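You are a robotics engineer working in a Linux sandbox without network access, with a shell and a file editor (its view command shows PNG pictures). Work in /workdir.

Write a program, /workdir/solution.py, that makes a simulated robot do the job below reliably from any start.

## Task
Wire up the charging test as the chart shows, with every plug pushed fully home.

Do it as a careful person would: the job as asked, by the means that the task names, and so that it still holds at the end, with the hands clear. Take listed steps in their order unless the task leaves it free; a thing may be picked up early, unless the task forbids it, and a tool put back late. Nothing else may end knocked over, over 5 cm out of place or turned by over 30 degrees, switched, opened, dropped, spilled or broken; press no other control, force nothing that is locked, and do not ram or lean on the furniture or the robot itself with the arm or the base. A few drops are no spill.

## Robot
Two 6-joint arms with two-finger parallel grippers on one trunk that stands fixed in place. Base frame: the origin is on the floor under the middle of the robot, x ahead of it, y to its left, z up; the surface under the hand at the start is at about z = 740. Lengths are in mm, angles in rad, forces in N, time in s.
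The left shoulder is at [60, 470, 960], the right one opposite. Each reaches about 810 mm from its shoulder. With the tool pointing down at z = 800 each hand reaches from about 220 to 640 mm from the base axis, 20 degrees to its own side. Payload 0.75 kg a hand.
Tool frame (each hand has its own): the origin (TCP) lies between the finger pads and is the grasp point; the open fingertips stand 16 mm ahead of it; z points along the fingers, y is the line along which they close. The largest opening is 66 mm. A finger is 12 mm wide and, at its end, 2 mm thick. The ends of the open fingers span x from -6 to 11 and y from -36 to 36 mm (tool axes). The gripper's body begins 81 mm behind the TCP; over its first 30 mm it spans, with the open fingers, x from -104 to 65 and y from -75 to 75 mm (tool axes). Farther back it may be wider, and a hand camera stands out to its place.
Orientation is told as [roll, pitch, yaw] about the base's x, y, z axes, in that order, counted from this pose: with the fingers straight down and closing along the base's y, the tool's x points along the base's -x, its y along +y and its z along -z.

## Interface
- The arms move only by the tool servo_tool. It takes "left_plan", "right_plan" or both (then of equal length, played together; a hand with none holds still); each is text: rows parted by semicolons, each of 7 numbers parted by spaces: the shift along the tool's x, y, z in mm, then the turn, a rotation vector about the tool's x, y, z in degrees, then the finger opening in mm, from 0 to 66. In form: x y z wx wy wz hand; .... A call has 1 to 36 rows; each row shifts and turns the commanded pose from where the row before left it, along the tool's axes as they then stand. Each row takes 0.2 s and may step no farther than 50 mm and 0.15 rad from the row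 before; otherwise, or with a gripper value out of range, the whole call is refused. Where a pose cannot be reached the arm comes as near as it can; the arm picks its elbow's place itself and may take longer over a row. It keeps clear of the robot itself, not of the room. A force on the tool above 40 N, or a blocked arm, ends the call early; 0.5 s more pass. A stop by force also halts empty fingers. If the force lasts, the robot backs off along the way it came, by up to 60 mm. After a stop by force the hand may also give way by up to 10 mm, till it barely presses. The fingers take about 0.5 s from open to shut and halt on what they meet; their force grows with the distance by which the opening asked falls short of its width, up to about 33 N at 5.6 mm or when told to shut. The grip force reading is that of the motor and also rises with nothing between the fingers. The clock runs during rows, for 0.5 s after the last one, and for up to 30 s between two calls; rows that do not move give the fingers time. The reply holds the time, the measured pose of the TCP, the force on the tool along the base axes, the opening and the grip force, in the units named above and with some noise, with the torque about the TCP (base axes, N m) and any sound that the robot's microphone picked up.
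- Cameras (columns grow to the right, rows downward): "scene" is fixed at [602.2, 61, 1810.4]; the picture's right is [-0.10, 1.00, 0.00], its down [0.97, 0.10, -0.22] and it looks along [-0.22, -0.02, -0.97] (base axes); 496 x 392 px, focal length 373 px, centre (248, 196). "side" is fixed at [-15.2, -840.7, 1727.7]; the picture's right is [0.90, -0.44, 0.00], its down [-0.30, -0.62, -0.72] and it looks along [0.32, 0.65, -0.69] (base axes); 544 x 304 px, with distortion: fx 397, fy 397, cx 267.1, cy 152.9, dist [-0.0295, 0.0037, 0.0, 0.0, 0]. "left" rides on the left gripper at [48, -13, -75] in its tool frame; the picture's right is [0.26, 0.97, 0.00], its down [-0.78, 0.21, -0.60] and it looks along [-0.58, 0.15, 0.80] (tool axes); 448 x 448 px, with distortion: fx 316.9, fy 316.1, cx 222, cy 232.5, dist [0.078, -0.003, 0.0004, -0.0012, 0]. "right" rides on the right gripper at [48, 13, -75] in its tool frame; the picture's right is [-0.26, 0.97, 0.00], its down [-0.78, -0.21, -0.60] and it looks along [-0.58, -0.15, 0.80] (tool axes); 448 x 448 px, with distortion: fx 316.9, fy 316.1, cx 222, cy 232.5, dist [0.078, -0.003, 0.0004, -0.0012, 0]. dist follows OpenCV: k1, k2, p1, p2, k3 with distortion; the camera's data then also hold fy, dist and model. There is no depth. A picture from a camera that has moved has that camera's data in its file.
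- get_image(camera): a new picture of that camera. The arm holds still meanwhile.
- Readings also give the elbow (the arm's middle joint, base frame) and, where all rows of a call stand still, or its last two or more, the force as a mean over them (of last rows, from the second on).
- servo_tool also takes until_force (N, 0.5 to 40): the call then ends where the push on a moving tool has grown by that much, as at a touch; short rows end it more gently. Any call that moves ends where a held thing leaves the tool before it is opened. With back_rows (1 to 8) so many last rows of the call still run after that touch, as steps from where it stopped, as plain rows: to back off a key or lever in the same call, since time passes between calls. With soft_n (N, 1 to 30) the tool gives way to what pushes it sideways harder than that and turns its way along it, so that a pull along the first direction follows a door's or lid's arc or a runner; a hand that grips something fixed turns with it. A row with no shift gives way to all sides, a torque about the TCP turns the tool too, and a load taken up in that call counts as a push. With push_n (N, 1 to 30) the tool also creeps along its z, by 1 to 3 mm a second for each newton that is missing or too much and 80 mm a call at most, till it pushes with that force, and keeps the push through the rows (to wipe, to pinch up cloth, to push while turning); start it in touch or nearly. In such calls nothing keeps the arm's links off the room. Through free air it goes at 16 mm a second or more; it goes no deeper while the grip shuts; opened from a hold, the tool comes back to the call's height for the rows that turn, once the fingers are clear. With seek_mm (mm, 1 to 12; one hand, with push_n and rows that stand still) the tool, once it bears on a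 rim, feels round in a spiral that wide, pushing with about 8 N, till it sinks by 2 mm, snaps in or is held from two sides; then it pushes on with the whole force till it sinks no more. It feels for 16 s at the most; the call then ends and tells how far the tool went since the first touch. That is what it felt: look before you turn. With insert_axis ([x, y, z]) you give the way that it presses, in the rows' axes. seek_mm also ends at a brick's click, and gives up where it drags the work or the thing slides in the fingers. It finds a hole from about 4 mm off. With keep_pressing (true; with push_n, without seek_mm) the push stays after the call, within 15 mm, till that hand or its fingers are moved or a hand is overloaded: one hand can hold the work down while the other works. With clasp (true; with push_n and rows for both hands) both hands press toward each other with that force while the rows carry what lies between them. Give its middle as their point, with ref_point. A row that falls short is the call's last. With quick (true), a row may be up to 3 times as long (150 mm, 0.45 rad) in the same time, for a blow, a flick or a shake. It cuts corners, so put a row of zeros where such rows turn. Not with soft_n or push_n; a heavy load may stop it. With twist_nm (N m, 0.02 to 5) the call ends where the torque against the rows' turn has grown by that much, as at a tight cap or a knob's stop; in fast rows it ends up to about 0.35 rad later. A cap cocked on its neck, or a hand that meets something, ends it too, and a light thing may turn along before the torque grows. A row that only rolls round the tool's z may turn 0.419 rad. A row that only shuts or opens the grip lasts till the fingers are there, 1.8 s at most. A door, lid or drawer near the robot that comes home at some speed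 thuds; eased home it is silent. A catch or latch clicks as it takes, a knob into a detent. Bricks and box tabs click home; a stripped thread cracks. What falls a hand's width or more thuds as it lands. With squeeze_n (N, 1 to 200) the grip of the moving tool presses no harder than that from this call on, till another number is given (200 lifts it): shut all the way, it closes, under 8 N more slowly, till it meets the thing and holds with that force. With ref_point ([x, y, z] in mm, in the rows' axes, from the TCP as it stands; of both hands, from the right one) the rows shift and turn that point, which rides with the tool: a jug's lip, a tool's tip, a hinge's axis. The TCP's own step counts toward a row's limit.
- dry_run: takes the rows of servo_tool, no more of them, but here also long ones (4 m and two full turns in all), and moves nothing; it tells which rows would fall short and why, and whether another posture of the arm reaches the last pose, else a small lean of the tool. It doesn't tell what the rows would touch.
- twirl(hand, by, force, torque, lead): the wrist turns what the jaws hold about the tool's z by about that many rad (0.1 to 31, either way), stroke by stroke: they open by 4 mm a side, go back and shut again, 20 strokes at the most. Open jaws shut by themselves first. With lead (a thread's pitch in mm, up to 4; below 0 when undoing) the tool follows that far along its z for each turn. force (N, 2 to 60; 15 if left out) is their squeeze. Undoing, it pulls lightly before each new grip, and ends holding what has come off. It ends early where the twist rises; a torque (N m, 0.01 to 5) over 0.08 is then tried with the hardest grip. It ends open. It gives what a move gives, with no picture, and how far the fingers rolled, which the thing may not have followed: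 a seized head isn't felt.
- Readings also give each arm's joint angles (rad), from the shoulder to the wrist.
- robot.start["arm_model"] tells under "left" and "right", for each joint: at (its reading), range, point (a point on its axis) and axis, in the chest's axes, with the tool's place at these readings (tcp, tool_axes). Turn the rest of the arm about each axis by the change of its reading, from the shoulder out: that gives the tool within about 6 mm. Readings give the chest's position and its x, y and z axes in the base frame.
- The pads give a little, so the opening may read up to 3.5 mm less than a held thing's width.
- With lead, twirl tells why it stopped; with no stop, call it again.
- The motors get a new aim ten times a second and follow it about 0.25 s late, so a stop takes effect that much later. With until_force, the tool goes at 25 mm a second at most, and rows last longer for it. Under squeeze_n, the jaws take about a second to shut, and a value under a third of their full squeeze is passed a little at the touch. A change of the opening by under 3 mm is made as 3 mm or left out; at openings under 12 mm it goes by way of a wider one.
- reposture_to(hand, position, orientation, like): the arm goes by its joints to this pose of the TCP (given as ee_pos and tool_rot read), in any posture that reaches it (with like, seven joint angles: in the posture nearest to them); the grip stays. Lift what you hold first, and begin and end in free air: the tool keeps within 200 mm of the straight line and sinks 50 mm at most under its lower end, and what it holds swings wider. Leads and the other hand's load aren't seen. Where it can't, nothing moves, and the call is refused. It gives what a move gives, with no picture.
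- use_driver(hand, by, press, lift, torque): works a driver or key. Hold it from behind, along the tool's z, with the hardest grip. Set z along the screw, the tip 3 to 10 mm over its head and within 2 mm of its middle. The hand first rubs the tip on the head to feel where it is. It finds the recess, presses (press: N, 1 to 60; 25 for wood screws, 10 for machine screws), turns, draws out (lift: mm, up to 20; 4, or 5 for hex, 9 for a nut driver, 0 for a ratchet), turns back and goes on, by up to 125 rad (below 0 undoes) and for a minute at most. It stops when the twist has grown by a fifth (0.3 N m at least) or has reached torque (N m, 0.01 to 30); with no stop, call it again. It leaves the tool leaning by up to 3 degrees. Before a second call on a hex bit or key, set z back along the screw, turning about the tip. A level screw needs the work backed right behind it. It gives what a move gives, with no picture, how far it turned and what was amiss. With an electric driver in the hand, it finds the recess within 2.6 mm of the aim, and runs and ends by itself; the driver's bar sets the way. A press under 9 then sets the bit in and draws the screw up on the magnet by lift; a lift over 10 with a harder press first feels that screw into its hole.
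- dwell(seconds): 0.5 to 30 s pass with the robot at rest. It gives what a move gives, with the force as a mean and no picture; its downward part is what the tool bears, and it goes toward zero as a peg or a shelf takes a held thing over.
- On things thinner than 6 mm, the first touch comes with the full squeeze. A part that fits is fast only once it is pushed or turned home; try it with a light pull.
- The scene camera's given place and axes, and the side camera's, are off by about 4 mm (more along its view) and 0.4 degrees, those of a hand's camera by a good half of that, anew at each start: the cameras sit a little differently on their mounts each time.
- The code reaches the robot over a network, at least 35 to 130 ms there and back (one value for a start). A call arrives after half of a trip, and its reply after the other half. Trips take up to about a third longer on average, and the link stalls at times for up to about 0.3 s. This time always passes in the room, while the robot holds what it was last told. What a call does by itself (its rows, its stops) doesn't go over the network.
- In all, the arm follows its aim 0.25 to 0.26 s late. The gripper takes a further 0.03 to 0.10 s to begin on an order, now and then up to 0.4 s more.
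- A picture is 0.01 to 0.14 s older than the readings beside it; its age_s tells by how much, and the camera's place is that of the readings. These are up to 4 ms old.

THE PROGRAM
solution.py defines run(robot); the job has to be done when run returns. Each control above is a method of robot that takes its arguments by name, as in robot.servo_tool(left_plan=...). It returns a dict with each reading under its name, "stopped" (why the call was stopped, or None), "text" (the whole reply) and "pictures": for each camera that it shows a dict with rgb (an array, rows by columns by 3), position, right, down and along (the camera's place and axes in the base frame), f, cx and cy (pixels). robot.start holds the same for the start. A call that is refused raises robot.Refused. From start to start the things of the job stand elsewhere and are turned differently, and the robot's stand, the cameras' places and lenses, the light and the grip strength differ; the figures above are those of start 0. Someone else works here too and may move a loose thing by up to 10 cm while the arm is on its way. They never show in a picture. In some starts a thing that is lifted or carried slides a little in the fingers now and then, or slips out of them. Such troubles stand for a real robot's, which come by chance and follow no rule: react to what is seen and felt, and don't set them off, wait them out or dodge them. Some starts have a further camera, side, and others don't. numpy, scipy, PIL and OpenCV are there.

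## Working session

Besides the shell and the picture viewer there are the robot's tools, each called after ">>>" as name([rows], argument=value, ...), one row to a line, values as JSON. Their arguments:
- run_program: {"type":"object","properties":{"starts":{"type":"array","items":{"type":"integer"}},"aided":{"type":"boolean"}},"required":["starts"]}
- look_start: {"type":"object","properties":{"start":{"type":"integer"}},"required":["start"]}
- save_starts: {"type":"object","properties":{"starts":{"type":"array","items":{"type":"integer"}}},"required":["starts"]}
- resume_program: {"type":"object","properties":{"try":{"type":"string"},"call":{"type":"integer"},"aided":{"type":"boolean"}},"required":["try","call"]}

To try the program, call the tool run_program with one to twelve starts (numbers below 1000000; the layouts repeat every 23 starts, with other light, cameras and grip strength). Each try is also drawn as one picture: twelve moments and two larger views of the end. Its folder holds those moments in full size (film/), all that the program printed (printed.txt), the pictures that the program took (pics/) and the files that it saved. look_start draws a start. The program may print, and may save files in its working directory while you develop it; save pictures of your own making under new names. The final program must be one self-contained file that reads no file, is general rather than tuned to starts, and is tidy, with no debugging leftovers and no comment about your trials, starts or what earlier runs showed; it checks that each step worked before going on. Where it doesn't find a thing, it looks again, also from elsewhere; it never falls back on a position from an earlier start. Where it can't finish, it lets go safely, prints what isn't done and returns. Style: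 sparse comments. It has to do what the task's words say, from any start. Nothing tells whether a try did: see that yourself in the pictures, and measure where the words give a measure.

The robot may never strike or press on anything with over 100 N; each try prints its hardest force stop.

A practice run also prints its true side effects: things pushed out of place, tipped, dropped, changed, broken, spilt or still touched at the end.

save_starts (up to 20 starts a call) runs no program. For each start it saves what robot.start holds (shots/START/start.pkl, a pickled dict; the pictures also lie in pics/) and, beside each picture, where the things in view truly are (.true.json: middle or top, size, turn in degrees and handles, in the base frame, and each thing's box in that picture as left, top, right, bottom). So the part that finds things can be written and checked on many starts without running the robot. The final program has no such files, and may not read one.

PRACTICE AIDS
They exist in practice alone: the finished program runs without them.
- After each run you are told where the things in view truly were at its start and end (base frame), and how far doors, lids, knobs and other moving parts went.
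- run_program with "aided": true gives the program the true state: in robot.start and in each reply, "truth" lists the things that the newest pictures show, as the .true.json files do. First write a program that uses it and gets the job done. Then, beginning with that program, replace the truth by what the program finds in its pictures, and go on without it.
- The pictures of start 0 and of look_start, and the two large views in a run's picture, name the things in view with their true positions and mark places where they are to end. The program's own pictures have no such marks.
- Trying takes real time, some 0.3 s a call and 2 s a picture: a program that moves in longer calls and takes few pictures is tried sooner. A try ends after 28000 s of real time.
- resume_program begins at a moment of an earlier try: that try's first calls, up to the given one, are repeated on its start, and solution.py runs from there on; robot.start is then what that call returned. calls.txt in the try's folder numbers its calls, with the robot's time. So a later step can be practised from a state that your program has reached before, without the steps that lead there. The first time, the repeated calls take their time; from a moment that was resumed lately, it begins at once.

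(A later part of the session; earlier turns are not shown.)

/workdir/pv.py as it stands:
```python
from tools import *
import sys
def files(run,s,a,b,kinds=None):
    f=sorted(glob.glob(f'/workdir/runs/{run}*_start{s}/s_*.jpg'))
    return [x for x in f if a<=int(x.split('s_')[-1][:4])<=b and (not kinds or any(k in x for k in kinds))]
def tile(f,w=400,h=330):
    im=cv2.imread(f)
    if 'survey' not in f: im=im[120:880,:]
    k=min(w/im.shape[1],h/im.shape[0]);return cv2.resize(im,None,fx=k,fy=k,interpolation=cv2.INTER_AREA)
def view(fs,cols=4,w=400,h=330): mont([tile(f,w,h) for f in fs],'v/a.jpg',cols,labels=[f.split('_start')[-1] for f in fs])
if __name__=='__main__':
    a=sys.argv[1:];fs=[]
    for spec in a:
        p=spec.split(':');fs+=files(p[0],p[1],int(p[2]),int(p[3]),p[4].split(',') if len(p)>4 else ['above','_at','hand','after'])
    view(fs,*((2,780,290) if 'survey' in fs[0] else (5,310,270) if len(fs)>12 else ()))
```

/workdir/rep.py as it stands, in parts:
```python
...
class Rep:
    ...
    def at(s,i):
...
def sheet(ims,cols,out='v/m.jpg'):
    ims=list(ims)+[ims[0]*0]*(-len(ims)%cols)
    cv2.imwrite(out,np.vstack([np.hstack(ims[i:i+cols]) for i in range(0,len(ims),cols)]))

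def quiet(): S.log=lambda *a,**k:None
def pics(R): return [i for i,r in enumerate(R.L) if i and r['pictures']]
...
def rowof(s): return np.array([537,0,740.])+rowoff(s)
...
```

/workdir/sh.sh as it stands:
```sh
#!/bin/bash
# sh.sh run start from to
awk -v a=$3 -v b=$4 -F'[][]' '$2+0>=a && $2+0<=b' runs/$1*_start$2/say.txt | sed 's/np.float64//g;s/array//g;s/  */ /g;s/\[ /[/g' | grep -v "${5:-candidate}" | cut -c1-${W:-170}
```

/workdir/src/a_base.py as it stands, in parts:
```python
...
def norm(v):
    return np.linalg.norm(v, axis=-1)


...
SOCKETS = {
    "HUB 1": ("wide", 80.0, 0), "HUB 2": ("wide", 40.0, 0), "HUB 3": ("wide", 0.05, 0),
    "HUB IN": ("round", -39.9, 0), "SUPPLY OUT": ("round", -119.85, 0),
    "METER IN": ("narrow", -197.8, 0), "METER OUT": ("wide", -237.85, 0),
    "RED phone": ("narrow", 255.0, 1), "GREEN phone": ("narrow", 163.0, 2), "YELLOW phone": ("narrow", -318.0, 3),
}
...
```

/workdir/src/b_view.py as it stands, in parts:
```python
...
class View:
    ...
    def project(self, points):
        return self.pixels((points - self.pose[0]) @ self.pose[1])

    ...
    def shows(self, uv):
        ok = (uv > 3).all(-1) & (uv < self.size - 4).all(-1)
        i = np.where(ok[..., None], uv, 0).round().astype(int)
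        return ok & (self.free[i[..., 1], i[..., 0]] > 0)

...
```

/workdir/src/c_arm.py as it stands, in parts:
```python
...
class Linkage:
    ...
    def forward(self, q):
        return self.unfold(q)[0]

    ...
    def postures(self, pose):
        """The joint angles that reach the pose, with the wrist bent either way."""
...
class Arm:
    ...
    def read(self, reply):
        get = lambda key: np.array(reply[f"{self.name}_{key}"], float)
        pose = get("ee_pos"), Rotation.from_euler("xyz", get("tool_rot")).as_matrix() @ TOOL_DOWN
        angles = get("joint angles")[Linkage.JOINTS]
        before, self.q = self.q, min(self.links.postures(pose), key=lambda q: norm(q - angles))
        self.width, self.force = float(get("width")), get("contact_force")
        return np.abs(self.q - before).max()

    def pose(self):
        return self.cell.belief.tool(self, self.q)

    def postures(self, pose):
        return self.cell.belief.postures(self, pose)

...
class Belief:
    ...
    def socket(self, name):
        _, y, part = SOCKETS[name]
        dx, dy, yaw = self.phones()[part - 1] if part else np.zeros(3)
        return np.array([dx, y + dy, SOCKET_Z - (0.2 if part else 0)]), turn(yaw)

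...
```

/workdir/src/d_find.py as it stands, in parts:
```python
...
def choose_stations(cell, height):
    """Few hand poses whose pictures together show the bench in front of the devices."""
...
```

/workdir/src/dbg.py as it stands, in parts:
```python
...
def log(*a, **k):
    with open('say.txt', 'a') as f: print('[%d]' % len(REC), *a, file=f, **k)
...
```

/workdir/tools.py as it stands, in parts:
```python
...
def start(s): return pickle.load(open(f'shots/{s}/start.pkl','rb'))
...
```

View /workdir/v/a.jpg

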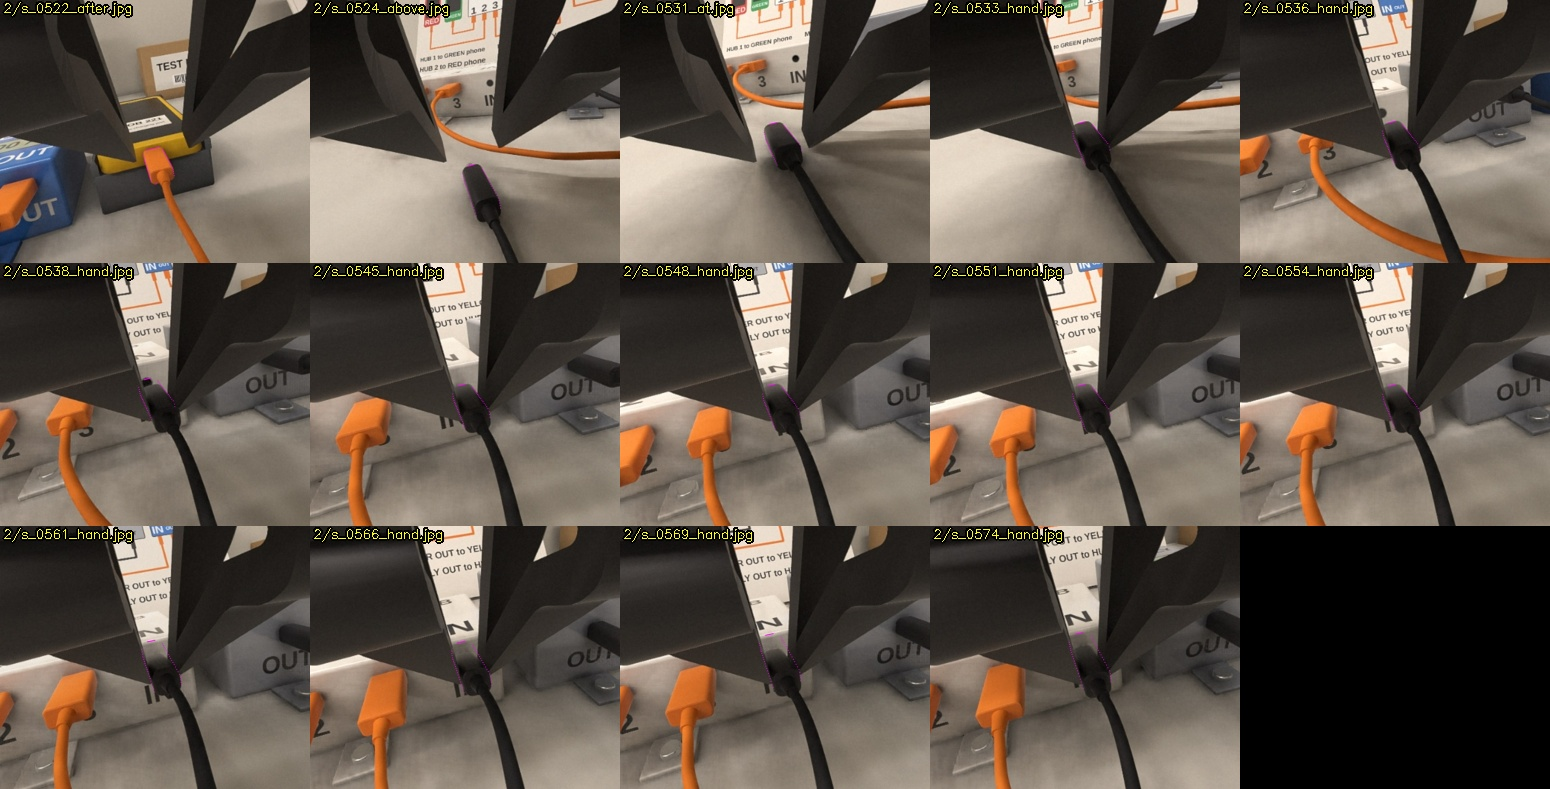

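```bash
cd /workdir && for r in 014_start0 015_start0 015_start2 015_start7; do python3 - $r <<'E'
import sys,re
L=open(f'/workdir/runs/{sys.argv[1]}/say.txt').read().split('\n');cur=[];print('==',sys.argv[1])
num=lambda s:[float(x) for x in re.findall(r'-?\d+\.?\d*',s)]
for l in L:
    if '  tap' in l:
        m=re.search(r'tap (\d+).*landed \[(.*?)\] \[(.*?)\]',l);cur.append('T%s(%s)'%(m[1],' '.join('%.1f'%x for x in num(m[2]))))
    elif '  press' in l:
        m=re.search(r'press (\d+) \[(.*?)\]',l);cur.append('p%s(%s)'%(m[1],' '.join('%.1f'%x for x in num(m[2]))))
    elif 'snap' in l: cur.append('SNAP')
    elif 'SEATED' in l or 'does not go' in l:
        s=' '.join(cur);print(l[:24].replace('SEATED ',''),s if len(s)<330 else s[:150]+' ... '+s[-150:]);cur=[]
E
done
```

```text
== 014_start0
== 015_start0
[60] HUB 1 T0(1.6 -0.1 0.3) p15(3.5 -0.8 0.3) SNAP p19(7.8 -0.5 0.4)
[135] GREEN phone T0(1.9 -1.6 0.8) p15(4.2 -1.6 0.8) SNAP p19(7.7 -1.2 1.8)
[173] HUB 2 T0(3.0 0.1 0.2) p15(4.9 -0.3 0.0) SNAP p19(9.3 -0.5 -0.0)
[213] RED phone T0(1.8 -0.5 0.7) p15(4.1 -0.6 1.8) SNAP p19(7.5 -0.6 3.3)
[356] METER IN T0(2.6 -0.2 -0.8) p15(5.3 -0.4 -0.8) SNAP p19(8.7 -0.6 -0.8)
[398] METER OUT T0(2.9 0.1 -0.3) p15(5.1 -0.1 -0.5) SNAP p19(8.6 -0.3 -0.5)
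[442] YELLOW phon T0(2.0 1.0 -0.1) p15(3.4 0.3 0.2) SNAP p19(7.2 -0.1 2.1)
[483] SUPPLY OUT T0(3.2 -2.0 0.1) p15(5.4 -1.9 0.2) p19(6.9 -1.5 0.1) SNAP p23(10.6 -1.7 0.4)
[658] HUB IN T0(3.2 -0.7 0.3) p15(5.8 -0.6 0.1) p19(8.8 -0.7 0.2) SNAP p23(11.6 -0.8 0.2)
[695] HUB 3 T0(2.6 -0.5 0.2) p15(4.8 -0.6 0.3) SNAP p19(8.8 -0.9 0.3)
[796] METER OUT T0(1.6 -1.0 -0.5) T1(1.9 -0.5 -0.1) p15(4.4 -0.3 -0.4) p19(6.9 -0.2 -0.1) SNAP p23(9.4 -0.1 -0.4)
== 015_start2
[59] HUB 1 T0(2.4 1.8 -0.5) p15(4.4 1.3 -0.4) p19(6.4 1.3 -0.3) SNAP p23(10.7 1.6 -0.3)
[101] GREEN phone T0(2.9 1.4 0.9) p15(4.2 1.3 1.2) SNAP p19(9.2 0.9 3.6)
[141] HUB 2 T0(3.1 0.5 -0.2) p15(5.2 0.6 -0.3) SNAP p19(9.5 1.0 -0.2)
[186] RED phone T0(2.3 2.1 0.2) p15(2.4 2.1 0.1) p19(2.4 2.2 0.1) T1(1.9 -0.9 0.6) p15(3.9 -0.1 0.8) SNAP p19(7.2 0.9 2.4)
[244] GREEN phone T0(2.8 0.5 0.9) p15(4.7 0.3 0.7) SNAP p19(8.8 0.4 1.6)
[325] METER IN T0(2.5 -1.9 0.4) p15(2.6 -1.6 0.3) p19(2.8 -1.3 0.2) T1(1.8 -0.2 0.2) p15(3.1 -0.3 0.1) p19(4.4 -0.0 0.1) SNAP p23(7.8 0.0 1.8)
[372] HUB 3 T0(0.9 -0.9 -0.1) T1(0.7 -1.0 0.4) T2(1.9 0.2 0.6) p15(4.1 0.7 0.2) p19(5.9 0.8 0.4) SNAP p23(9.3 0.7 0.3)
[418] METER OUT T0(2.6 -2.8 1.6) p15(2.8 -2.8 1.2) p19(3.0 -2.6 1.2) T1(1.3 1.7 -0.3) T2(2.8 -0.4 -0.2) p15(4.2 -0.4 -0.2) p19(5.2 -0.3 -0.1) SNAP p23(9.2 -0.5 0.7)
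[460] YELLOW phon T0(3.4 0.5 2.4) p15(5.1 0.1 3.0) SNAP p19(9.2 0.1 5.6)
[503] SUPPLY OUT T0(5.1 0.3 -0.3) p15(7.4 -0.0 -0.3) SNAP p19(11.8 0.1 -0.3)
[605] HUB IN T0(7.7 -6.7 1.3) p15(7.9 -6.7 1.2) p19(8.1 -6.5 1.1) p23(8.3 -6.2 1.0) p27(7.5 -5.5 1.0) T1(1.2 7.2 7.0) T2(0.3 4.6 5.5) T3(1.5 0.7 2.4) T4(1.6 0.2 2. ... 4 11.2) T12(-0.7 3.1 5.4) T13(-0.1 5.7 4.0) T14(0.2 0.8 4.2) T15(2.4 2.6 5.5) p15(3.4 2.7 5.4) p19(4.8 2.7 5.5) p23(5.4 2.9 5.6) SNAP p27(9.8 3.0 8.2)
== 015_start7
[62] HUB 1 T0(1.4 0.8 0.4) T1(2.0 -0.1 0.6) p15(3.5 -0.2 0.5) SNAP p19(7.3 0.4 1.1)
[123] GREEN phone T0(0.8 -0.6 1.0) T1(1.2 -0.9 0.1) T2(1.1 -0.8 0.8) T3(1.3 -0.8 1.4) T4(0.7 -0.8 1.4) T5(0.9 -1.1 0.9) T6(0.7 -0.9 1.7) T7(0.7 -1.0 1.4) SNAP T8(1.9 -0.9 1.6)
[165] HUB 2 T0(3.3 0.3 -0.7) p15(4.3 0.8 -0.8) p19(6.6 0.9 -0.6) SNAP p23(8.3 1.1 -0.3)
[211] RED phone T0(1.7 1.0 0.9) p15(1.8 1.1 0.9) p19(1.8 1.1 0.8) T1(2.0 -1.3 1.0) p15(3.0 -0.8 1.2) p19(3.9 -0.7 1.9) SNAP p23(7.0 -0.0 3.8)
[262] HUB 3 T0(1.0 0.2 0.5) T1(-1.4 -2.3 -0.7) T2(0.5 0.4 0.2) T3(1.9 0.7 0.3) p15(3.5 0.5 0.3) p19(4.5 0.4 0.2) SNAP p23(8.6 0.7 0.5)
[339] TROUBLE the plug d T0(1.1 -0.4 0.6) T1(0.7 -0.3 0.8) T2(0.6 0.5 1.0) T3(-0.7 0.2 -1.0) T4(0.6 1.3 0.5) T5(0.8 1.0 0.8) T6(-0.3 -0.3 -0.9) T7(1.1 0.9 0.2) T8(-0.3 -2.3 0.3) T9(1.4 0.9 0.1) T10(0.8 1.3 1.1) T11(-0.5 -2.2 -2.4) T12(1.0 -0.2 -0.4) T13(-0.4 -0.8 -1.2) T14(1.3 -0.3 -0.5) T15(0.3 1.1 0.3)
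[388] METER IN T0(1.7 0.2 0.5) p15(3.3 -0.7 0.6) SNAP p19(6.7 -0.8 0.7)
[431] METER OUT T0(2.6 -3.9 0.9) p15(2.7 -3.9 0.9) p19(2.7 -4.0 0.8) T1(3.1 -0.6 0.1) p15(4.4 -0.9 0.0) p19(5.5 -0.6 0.1) SNAP p23(9.4 -1.0 0.4)
[510] TROUBLE the plug d T0(1.3 -0.2 -0.0) T1(-0.4 0.1 -1.1) T2(1.4 0.8 0.6) T3(0.3 -0.3 0.2) T4(0.6 0.9 -0.2) T5(0.4 1.2 0.7) T6(-0.6 -0.1 -2.3) T7(0.8 0.9 -0.1) T8(-0.5 -2.2 -1.6) T9(1.2 1.2 2.2) T10(-0.4 0.9 -2.5) T11(1.0 -0.4 1.7) T12(-0.4 -1.4 -1.2) T13(1.0 -0.5 -0.3) T14(-0.5 0.9 -1.4) T15(1.4 -0.2 2.0)
[601] TROUBLE the plug d T0(1.4 0.8 1.0) T1(0.4 1.3 -0.0) T2(-0.8 -1.4 -0.2) T3(1.1 -0.0 0.7) T4(1.4 0.5 0.7) T5(0.8 0.9 1.2) T6(-1.7 -0.8 -1.7) T7(-0.2 -1.2 -1.7) T8(1.4 0.2 0.4) T9(-0.6 -1.4 -0.7) T10(1.1 0.6 0.5) T11(-0.4 0.4 -1.5) T12(0.8 -0.4 0.6) T13(0.7 0.7 -0.1) T14(-0.5 -0.9 -0.8) T15(0.2 0.5 -1.3)
[674] YELLOW phon T0(-0.2 1.8 -0.3) T1(1.6 0.3 0.5) T2(0.6 0.4 0.8) T3(1.1 0.7 0.8) T4(0.5 0.6 1.1) T5(0.8 0.6 0.9) T6(1.0 0.6 0.8) T7(1.3 0.7 1.2) SNAP T8(3.1 0.7 1.2)
[735] SUPPLY OUT T0(2.6 -0.5 0.5) p15(5.1 -0.7 0.5) p19(7.2 -0.8 0.4) SNAP p23(11.4 -0.7 0.7)
[850] HUB IN T0(4.3 0.0 -0.2) p15(6.7 -0.3 0.1) SNAP p19(10.9 -0.4 0.1)
```

```bash
cd /workdir && ls runs/015_start2/film | head -30; python3 - <<'E'
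import cv2,glob,numpy as np
ims=[]
for s in (0,2,7):
    f=sorted(glob.glob(f'/workdir/runs/015_start{s}/film/*'))
    print(f[-3:],cv2.imread(f[-1]).shape)
E
python3 pv.py 015:0:230:232:survey 015:0:455:460:survey 015:0:710:713:survey 015:0:830:835:survey 015:2:520:523:survey 015:7:225:228:survey 015:7:700:712:survey 015:7:865:870:survey
```

```text
00_0s.png
01_37s.png
02_79s.png
03_105s.png
04_158s.png
05_224s.png
06_314s.png
07_442s.png
08_615s.png
09_721s.png
10_849s.png
11_976s.png
['/workdir/runs/015_start0/film/09_1140s.png', '/workdir/runs/015_start0/film/10_1335s.png', '/workdir/runs/015_start0/film/11_1604s.png'] (400, 640, 3)
['/workdir/runs/015_start2/film/09_721s.png', '/workdir/runs/015_start2/film/10_849s.png', '/workdir/runs/015_start2/film/11_976s.png'] (400, 640, 3)
['/workdir/runs/015_start7/film/09_1012s.png', '/workdir/runs/015_start7/film/10_1248s.png', '/workdir/runs/015_start7/film/11_1432s.png'] (400, 640, 3)
```

View /workdir/v/a.jpg

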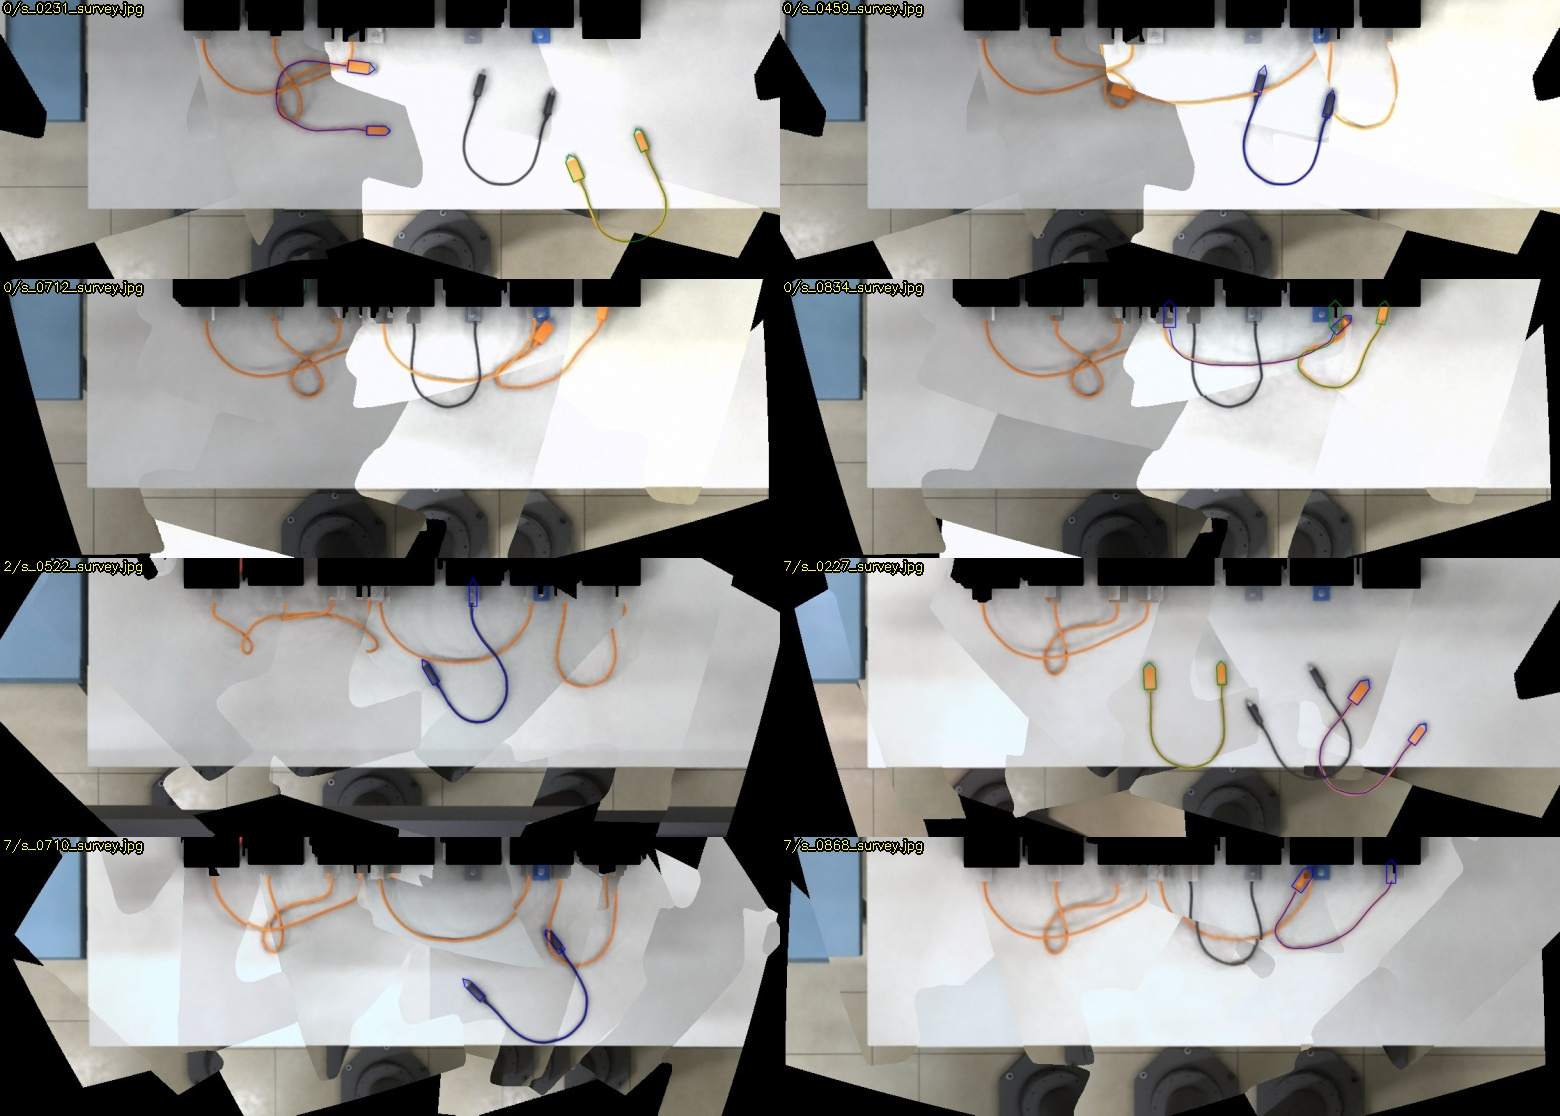

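```bash
cd /workdir && cat > q1.py <<'E'
from rep import *
R=Rep('015_start0');quiet();ims=[]
best=[]
for i in pics(R):
    r=R.at(i)
    if not r: continue
    arm,v=r
    for name in ('HUB 3','HUB 2','METER OUT','METER IN'):
        if name in R.L[i]['seated']: continue
        p=R.B.socket(name)[0];uv=v.project(p[None])
        if v.shows(uv)[0]: best.append((S.norm(v.pose[0]-p),i,name))
best.sort()
for d,i,name in best[:4]+[b for b in best if b[2]=='METER IN'][:2]:
    arm,v=R.at(i);c=v.project(R.B.socket(name)[0][None])[0]
    ims.append(cv2.resize(cv2.getRectSubPix(v.rgb[...,::-1].copy(),(70,70),tuple(map(float,c))),(350,350),interpolation=cv2.INTER_CUBIC)[::-1,::-1])
    print(d,i,name)
for i in (38,43,157,162,770,771):
  try:
    j=min(k for k in pics(R) if k>=i);arm,v=R.at(j)
    ims.append(cv2.resize(v.rgb[120:330,130:340,::-1].copy(),(350,350),interpolation=cv2.INTER_CUBIC)[::-1,::-1])
  except Exception as e: print(e)
sheet([np.ascontiguousarray(i) for i in ims],4)
E
python3 q1.py; grep -n "reposture" runs/015_start0/calls.txt | wc -l; sed -n 355,360p runs/015_start0/calls.txt | cut -c1-260; sed -n 279,284p runs/015_start2/calls.txt | cut -c1-260; grep -c "True\]\|False" runs/015_start*/say.txt; grep -h "above.*False" runs/015*/say.txt
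```

```text
124.07496709411849 787 METER OUT
125.19266702861266 165 HUB 2
125.33379601304046 348 METER IN
126.71481032370325 939 METER IN
125.33379601304046 348 METER IN
126.71481032370325 939 METER IN
39
355 618.3 s servo_tool
356 618.3 s get_image
357 619.6 s servo_tool
358 623.5 s reposture_to
359 624.4 s servo_tool
360 624.5 s get_image
279 443.6 s servo_tool
280 443.8 s get_image
281 452.6 s servo_tool
282 455.6 s servo_tool
283 455.7 s get_image
284 459.0 s servo_tool
runs/015_start0/say.txt:118
runs/015_start2/say.txt:44
runs/015_start7/say.txt:56
[939]   above 0.42 False [  0.68 -17.96   2.07  -5.03   6.15   3.39]
```

View /workdir/v/m.jpg

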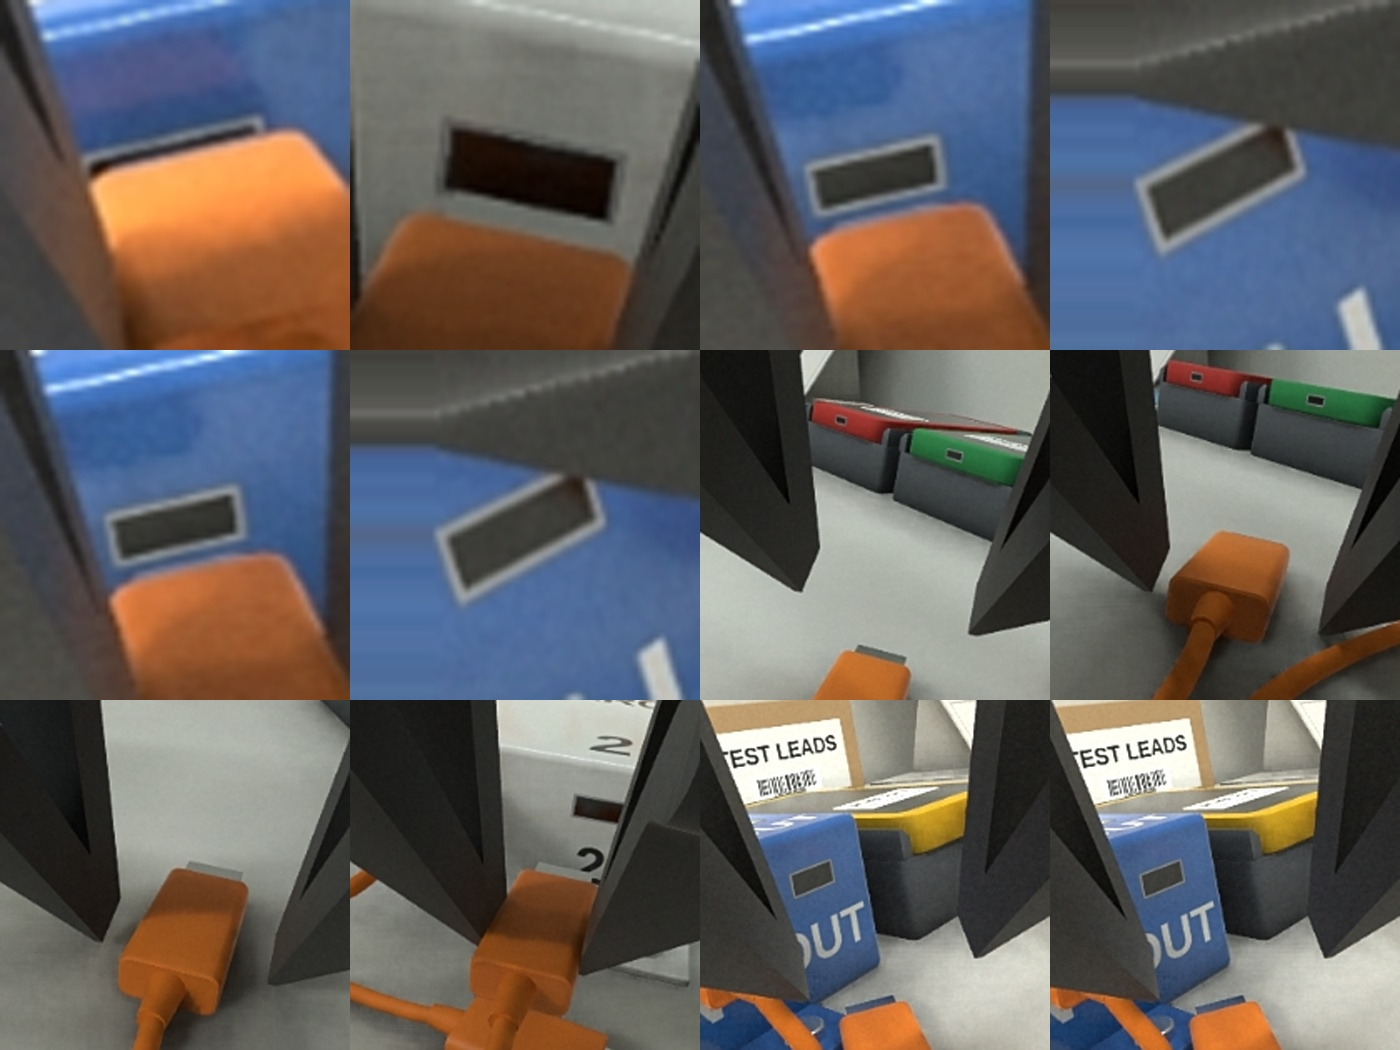

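```bash
cd /workdir && cat > q2.py <<'E'
from rep import *
quiet()
def dev(arm,q0,q1):
    P=np.array([arm.links.forward(q0+(q1-q0)*u)[0] for u in np.linspace(0,1,21)])
    a,b=P[0],P[-1];t=np.clip((P-a)@(b-a)/max((b-a)@(b-a),1),0,1)
    return S.norm(P-a-t[:,None]*(b-a)).max(), min(a[2],b[2])-P[:,2].min(), P[:,0].max(),P[P[:,0].argmax(),2]
for run in ('015_start0','015_start2','015_start7'):
    R=Rep(run);out=[]
    for i,r in enumerate(R.L):
        if i and r['tool']=='reposture_to':
            h=r['args']['hand'];q0=R.L[i-1]['aim'][h][1];q1=r['aim'][h][1]
            out.append((*dev(R.cell.arms[h],q0,q1),i,r['clock']-R.L[i-1]['clock']))
    out.sort(reverse=True);print(run,len(out));print(np.array(out[:4]));print(np.array(sorted(out,key=lambda o:-o[1])[:2]))
R=Rep('015_start0');R.at(357);arm=R.cell.arms['right'];st=S.choose_stations(R.cell,240)
for a,p in st:
    if a is arm: print(arm.q,arm.postures(p)[0],dev(arm,arm.q,arm.postures(p)[0]));break
E
python3 q2.py; ./sh.sh 015 2 280 282 "candidate\|gap"; python3 - <<'E'
import pickle
L=pickle.load(open('/workdir/runs/015_start2/log.pkl','rb'));print(L[281]['aim'])
E
```

```text
[280] absorb left n 36 blur 1.2 share 0.44
[280] ===== ('HUB 3', 'METER IN')
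[280] lead (([-65., 101.]), -16, 0.73) (([-113., 13.]), -18, 0.95) cost 16 margin 59 [(297.0), (297.0)]
[280] lead (([-139., -318.]), 26, 0.88) (([-92., -411.]), 26, 0.9) cost 6 margin 69 [(294.0), (294.0)]
[280] pick right narrow [-112.83 12.84 3.93] tilt 40 0 rating 0.65 -2 7 False [1.21 0.69 1.31 2.37 -1.22 -1.27]
[281] TROUBLE it found no way there; nothing moved
{'left': (array([ 0.30640943, -0.34446299,  2.23976249, -0.00648187,  1.21898291,
        0.35340425]), array([ 0.30122875, -0.32839601,  2.23815201, -0.00616785,  1.22433641,
        0.33831492]), array([[ 0.00056528, -0.01856541, -0.02688409, -0.00550561,  0.00858335,
         0.00011515],
       [ 0.01146526,  0.00172574, -0.006215  ,  0.00325502,  0.01259386,
         0.00749687]])), 'right': (array([ 0.29743516, -0.34840869,  2.24649404, -0.01237785,  1.21568706,
        0.35264065]), array([ 0.30230118, -0.34000163,  2.26095939, -0.01347597,  1.21255763,
        0.36102929]), array([[-0.00587864, -0.01147318, -0.02168413, -0.00349114,  0.00258292,
        -0.01711861],
       [-0.00024005, -0.00271271, -0.01137728,  0.00143884,  0.00591632,
        -0.00416957]]))}Traceback (most recent call last):
  File "/workdir/q2.py", line 12, in <module>
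    out.append((*dev(R.cell.arms[h],q0,q1),i,r['clock']-R.L[i-1]['clock']))
                                                        ~~~~~~~~^^^^^^^^^
KeyError: 'clock'
```

```bash
cd /workdir && sed -i "s/,i,r\['clock'\]-R.L\[i-1\]\['clock'\]))/,i))/" q2.py && cat >> q2.py <<'E'
R=Rep('015_start2');R.at(281);arm=R.cell.arms['right'];print(dev(arm,arm.q,np.array([1.21,0.69,1.31,2.37,-1.22,-1.27])))
print(arm.links.limits.T, arm.links.links)
E
python3 q2.py
```

```text
015_start0 39
[[ 279.61    0.    552.84  996.62  617.  ]
 [ 266.44    0.    638.81 1032.44  335.  ]
 [ 259.22    0.    515.24  956.44  697.  ]
 [ 252.27    0.    592.7  1044.92  608.  ]]
[[157.16  13.35 533.06 924.29 733.  ]
 [154.66  12.33 534.6  920.91 315.  ]]
015_start2 18
[[228.04   0.   499.17 967.13 607.  ]
 [223.42   0.   470.56 959.16  61.  ]
 [189.62   0.   467.4  931.69 103.  ]
 [168.26   0.   452.54 888.11  36.  ]]
[[228.04   0.   499.17 967.13 607.  ]
 [223.42   0.   470.56 959.16  61.  ]]
015_start7 25
[[223.06   0.   483.99 990.14 449.  ]
 [216.24   0.   517.84 941.48 167.  ]
 [183.94   0.   557.78 953.17 183.  ]
 [161.25   0.   458.88 968.55 404.  ]]
[[   8.85    6.46  437.4  1009.2   904.  ]
 [   8.85    5.77  437.7  1002.6   862.  ]]
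[ 0.64  0.45  1.63  2.77 -0.76 -2.18] [0.81 0.65 0.86 0.   1.56 0.84] (np.float64(161.0574356855165), np.float64(0.0), np.float64(585.5317531226823), np.float64(998.38652985757))
(np.float64(212.05667308892689), np.float64(0.0), np.float64(493.94257193480155), np.float64(1036.9097838373045))
[[-3.05 -1.82  0.03 -3.05 -1.83 -3.05]
 [ 3.05  1.22  3.11  3.05  2.2   3.05]] [[  0.     0.     0.  ]
 [ 59.52  -0.   299.97]
 [  0.     0.   300.02]
 [  0.     0.     0.  ]
 [  0.     0.   199.75]
 [  0.     0.     0.  ]]
```

```bash
cd /workdir && cat > q3.py <<'E'
from rep import *
R=Rep('015_start2');quiet();ims=[]
for i in pics(R)[:8]:
    r=R.at(i)
    if r: ims.append(np.ascontiguousarray(cv2.resize(r[1].rgb[::-1,::-1,::-1],None,fx=1,fy=1)))
s=start(2)['pictures']['scene']['rgb'][...,::-1]
c=cv2.resize(s[270:392,60:330][::-1,::-1],(896,448),interpolation=cv2.INTER_CUBIC)
cv2.imwrite('v/m.jpg',np.vstack([np.hstack(ims[:3]),np.hstack([ims[4],c])]))
E
python3 q3.py
```

```text
(no output)
```

View /workdir/v/m.jpg

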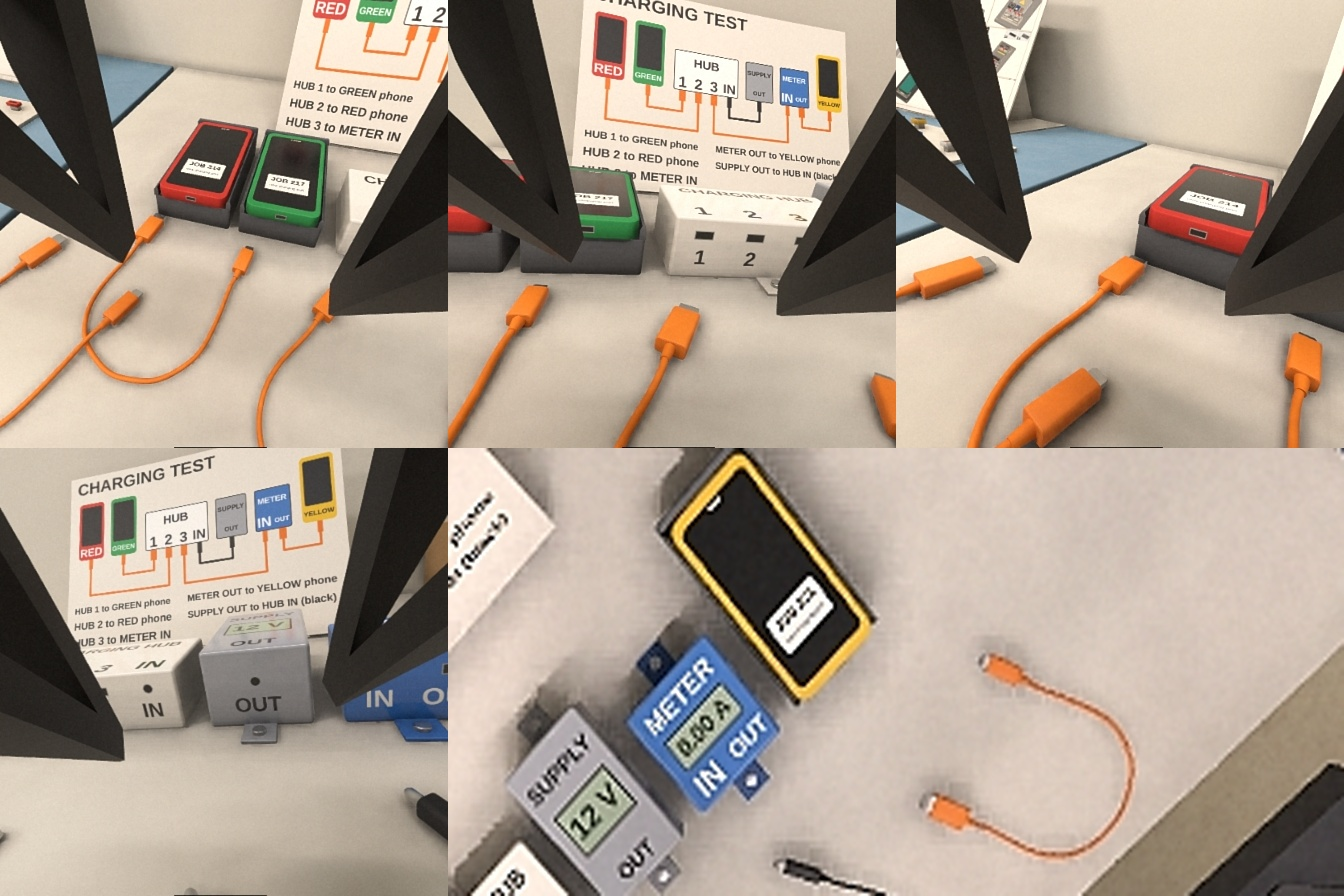

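```bash
cd /workdir && cat > q4.py <<'E'
from rep import *
import sys
for run,s in (('015_start0',0),('015_start2',2),('015_start7',7)):
    L=log(run);row=rowof(s);last={};print('==',run)
    for i,r in enumerate(L):
        for t in r.get('truth') or []:
            if 'plug' in t['name'] and 'centre' in t:
                c=np.array(t['centre'])-row
                if abs(c[2]-36)<4 and c[0]>-22:
                    name=min(S.SOCKETS,key=lambda n:abs(S.SOCKETS[n][1]-c[1]))
                    if name in r.get('seated',()) or name in last:
                        key=(c[0],round(c[1]-S.SOCKETS[name][1]),c[2],t['yaw'],t['tilt'])
                        if name not in last or abs(key[0]-last[name][0])>0.5 or abs(key[3]-last[name][3])>2.5 or abs(key[4]-last[name][4])>2.5: print(' ',i,name,[int(k) for k in key],end=';');last[name]=key
    print()
E
python3 q4.py
```

```text
== 015_start0
  60 HUB 1 [-11, 0, 36, -90, 91];  135 GREEN phone [-10, 0, 36, -90, 90];  173 HUB 2 [-11, 1, 36, -91, 90];  213 RED phone [-10, 0, 36, 90, 90];  356 METER IN [-10, 0, 36, -90, 90];  398 METER OUT [-11, 0, 36, -90, 91];  442 YELLOW phone [-10, 0, 36, -90, 91];  470 METER OUT [-11, 0, 38, -89, 83];  471 YELLOW phone [-11, 3, 36, -103, 90];  483 SUPPLY OUT [-11, 0, 36, -89, 90];  612 SUPPLY OUT [-11, 0, 35, -89, 93];  658 HUB IN [-10, 0, 36, -89, 89];  695 HUB 3 [-11, 0, 36, -89, 91];  770 METER IN [-10, 0, 34, -91, 98];  786 METER OUT [-19, -1, 36, -90, 90];  789 METER OUT [-18, 0, 36, -90, 91];  790 METER OUT [-15, 0, 36, -90, 91];  791 METER OUT [-13, 0, 36, -90, 91];  792 METER OUT [-10, 0, 36, -90, 91];
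== 015_start2
  59 HUB 1 [-11, 0, 36, -90, 91];  101 GREEN phone [-10, 1, 36, -90, 90];  141 HUB 2 [-11, 1, 36, -91, 90];  158 GREEN phone [-10, 0, 35, -90, 94];  186 RED phone [-10, 0, 36, -90, 90];  230 HUB 1 [-11, 1, 36, -93, 91];  232 HUB 1 [-11, 0, 36, -90, 91];  233 HUB 1 [-11, 2, 36, -96, 89];  238 GREEN phone [-15, 1, 37, -90, 89];  239 GREEN phone [-14, 0, 37, -91, 89];  240 GREEN phone [-10, 1, 38, -91, 89];  325 METER IN [-10, 0, 36, -91, 89];  344 HUB 2 [-11, 0, 35, -90, 94];  347 HUB 2 [-11, 0, 34, -90, 98];  353 HUB 2 [-12, -1, 35, -84, 94];  372 HUB 3 [-10, 0, 36, -90, 90];  418 METER OUT [-11, 0, 36, -89, 89];  460 YELLOW phone [-10, 0, 36, -90, 91];  503 SUPPLY OUT [-10, 0, 36, -91, 89];  605 HUB IN [-10, 0, 36, -89, 90];
== 015_start7
  62 HUB 1 [-11, 1, 36, -91, 90];  123 GREEN phone [-11, 0, 35, -91, 93];  165 HUB 2 [-11, 1, 35, -92, 93];  193 GREEN phone [-11, -1, 35, -87, 92];  211 RED phone [-10, 0, 36, 90, 91];  262 HUB 3 [-11, 1, 36, -91, 91];  388 METER IN [-10, 0, 36, -90, 91];  431 METER OUT [-11, 0, 36, -89, 89];  674 YELLOW phone [-10, 0, 36, -90, 92];  723 YELLOW phone [-11, 2, 36, -95, 90];  735 SUPPLY OUT [-10, 0, 36, -89, 89];  841 SUPPLY OUT [-11, 0, 36, -89, 89];  850 HUB IN [-10, 0, 36, -89, 90];
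```

```bash
cd /workdir && grep -h "tap 0 " runs/015_start*/say.txt | sed 's/aim.*from/from/; s/  */ /g' | cut -c1-100
```

```text
[54] tap 0 from [-5.19 0.26 -0.49] landed [ 1.62 -0.13 0.28] [-10.9 2.1 -0.6]
[129] tap 0 from [-4.28 -0.54 -0.06] landed [ 1.91 -1.55 0.85] [-14. 5. 1.9]
[167] tap 0 from [-5.39 -0.76 0.41] landed [2.95 0.09 0.16] [-7.3 -3.6 -0.9]
[207] tap 0 from [-3.38 1.88 -0.37] landed [ 1.78 -0.5 0.72] [-10.4 1.4 1. ]
[350] tap 0 from [-4.61 1.51 0.05] landed [ 2.6 -0.17 -0.84] [-11.4 -0.9 -1.2]
[392] tap 0 from [-4.73 -0.03 -0.41] landed [ 2.9 0.11 -0.32] [-10.9 -1.7 0.9]
[436] tap 0 from [-2.5 0.74 -1.16] landed [ 1.98 1.03 -0.14] [-9.7 -1.2 2.2]
[476] tap 0 from [-2.9 -1.2 0.08] landed [ 3.17 -2.02 0.08] [-8.1 -1.3 0. ]
[651] tap 0 from [-3.49 -0.51 -0.36] landed [ 3.17 -0.72 0.29] [-9.9 -2.4 -0.4]
[689] tap 0 from [-4.87 0.86 0.29] landed [ 2.56 -0.52 0.21] [-10.1 -0.6 0.6]
[786] tap 0 from [-3.98 -0.03 -0. ] landed [ 1.57 -0.97 -0.47] [-8.8 -1.6 -0.3]
[52] tap 0 from [-3.21 1.32 0.3 ] landed [ 2.4 1.75 -0.47] [-11.7 4.1 0.2]
[95] tap 0 from [-3.8 -0.28 1.11] landed [2.93 1.35 0.93] [-11.2 2.3 1.7]
[135] tap 0 from [-4.44 2.01 -0.95] landed [ 3.11 0.48 -0.17] [-9.9 3.1 -0.2]
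[175] tap 0 from [-4.62 0.21 -0.95] landed [2.34 2.09 0.19] [-14.2 1.4 4.5]
[238] tap 0 from [-3.5 -0.7 0.38] landed [2.8 0.53 0.9 ] [-11.8 2.7 1.1]
[313] tap 0 from [-4.8 -0.58 -0.15] landed [ 2.51 -1.86 0.43] [-11. -3. 2.2]
[359] tap 0 from [-2.98 1.06 2.15] landed [ 0.87 -0.91 -0.12] [-16.8 -9.2 2.1]
[403] tap 0 from [-4.46 -1.05 -0.97] landed [ 2.58 -2.82 1.6 ] [-14.4 -3.4 3.8]
[454] tap 0 from [-5.56 0.25 -1.27] landed [3.39 0.54 2.35] [-12.7 0.3 0.5]
[497] tap 0 from [-4.02 0.28 0.17] landed [ 5.14 0.35 -0.27] [-14.2 -4.4 -0.8]
[540] tap 0 from [-3.27 -4.18 -3. ] landed [ 7.69 -6.69 1.31] [-10.8 -5.1 0.6]
[53] tap 0 from [-4.38 2.12 -1.95] landed [1.37 0.76 0.43] [-11.5 2.5 1.3]
[95] tap 0 from [-4.17 1.24 -0.49] landed [ 0.82 -0.64 0.97] [-13.1 3. 2.5]
[158] tap 0 from [-4.51 -2.55 -0.54] landed [ 3.28 0.31 -0.72] [-9.9 0.3 1.7]
[199] tap 0 from [-2.57 0.26 1.68] landed [1.73 1.01 0.9 ] [-15.5 1. 3.5]
[246] tap 0 from [-4.47 -1.15 0.52] landed [1.02 0.17 0.49] [-12.7 4.9 1.2]
[293] tap 0 from [-4.76 1.13 0.23] landed [ 1.1 -0.44 0.6 ] [-11.1 -1.6 0.9]
[382] tap 0 from [-4.47 -0.33 0.63] landed [1.73 0.16 0.54] [-11.9 -0.9 1.8]
[419] tap 0 from [-1.9 1.37 1.78] landed [ 2.63 -3.89 0.92] [-15.6 -3.8 6. ]
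[464] tap 0 from [-4.86 0. -1.42] landed [ 1.3 -0.22 -0.03] [-12.7 -2.3 2.1]
[555] tap 0 from [-5.05 0.32 -0.19] landed [1.37 0.8 1.01] [-11. -0.3 2.2]
[646] tap 0 from [-4.06 0.41 -0.34] landed [-0.17 1.83 -0.3 ] [-20.2 -3.6 4.7]
[728] tap 0 from [-3.98 0.14 -0.27] landed [ 2.58 -0.49 0.49] [-6. 2.1 -2.4]
[844] tap 0 from [-5.92 1.34 -0.08] landed [ 4.28 0.02 -0.17] [-5.6 3.4 -0.9]
```

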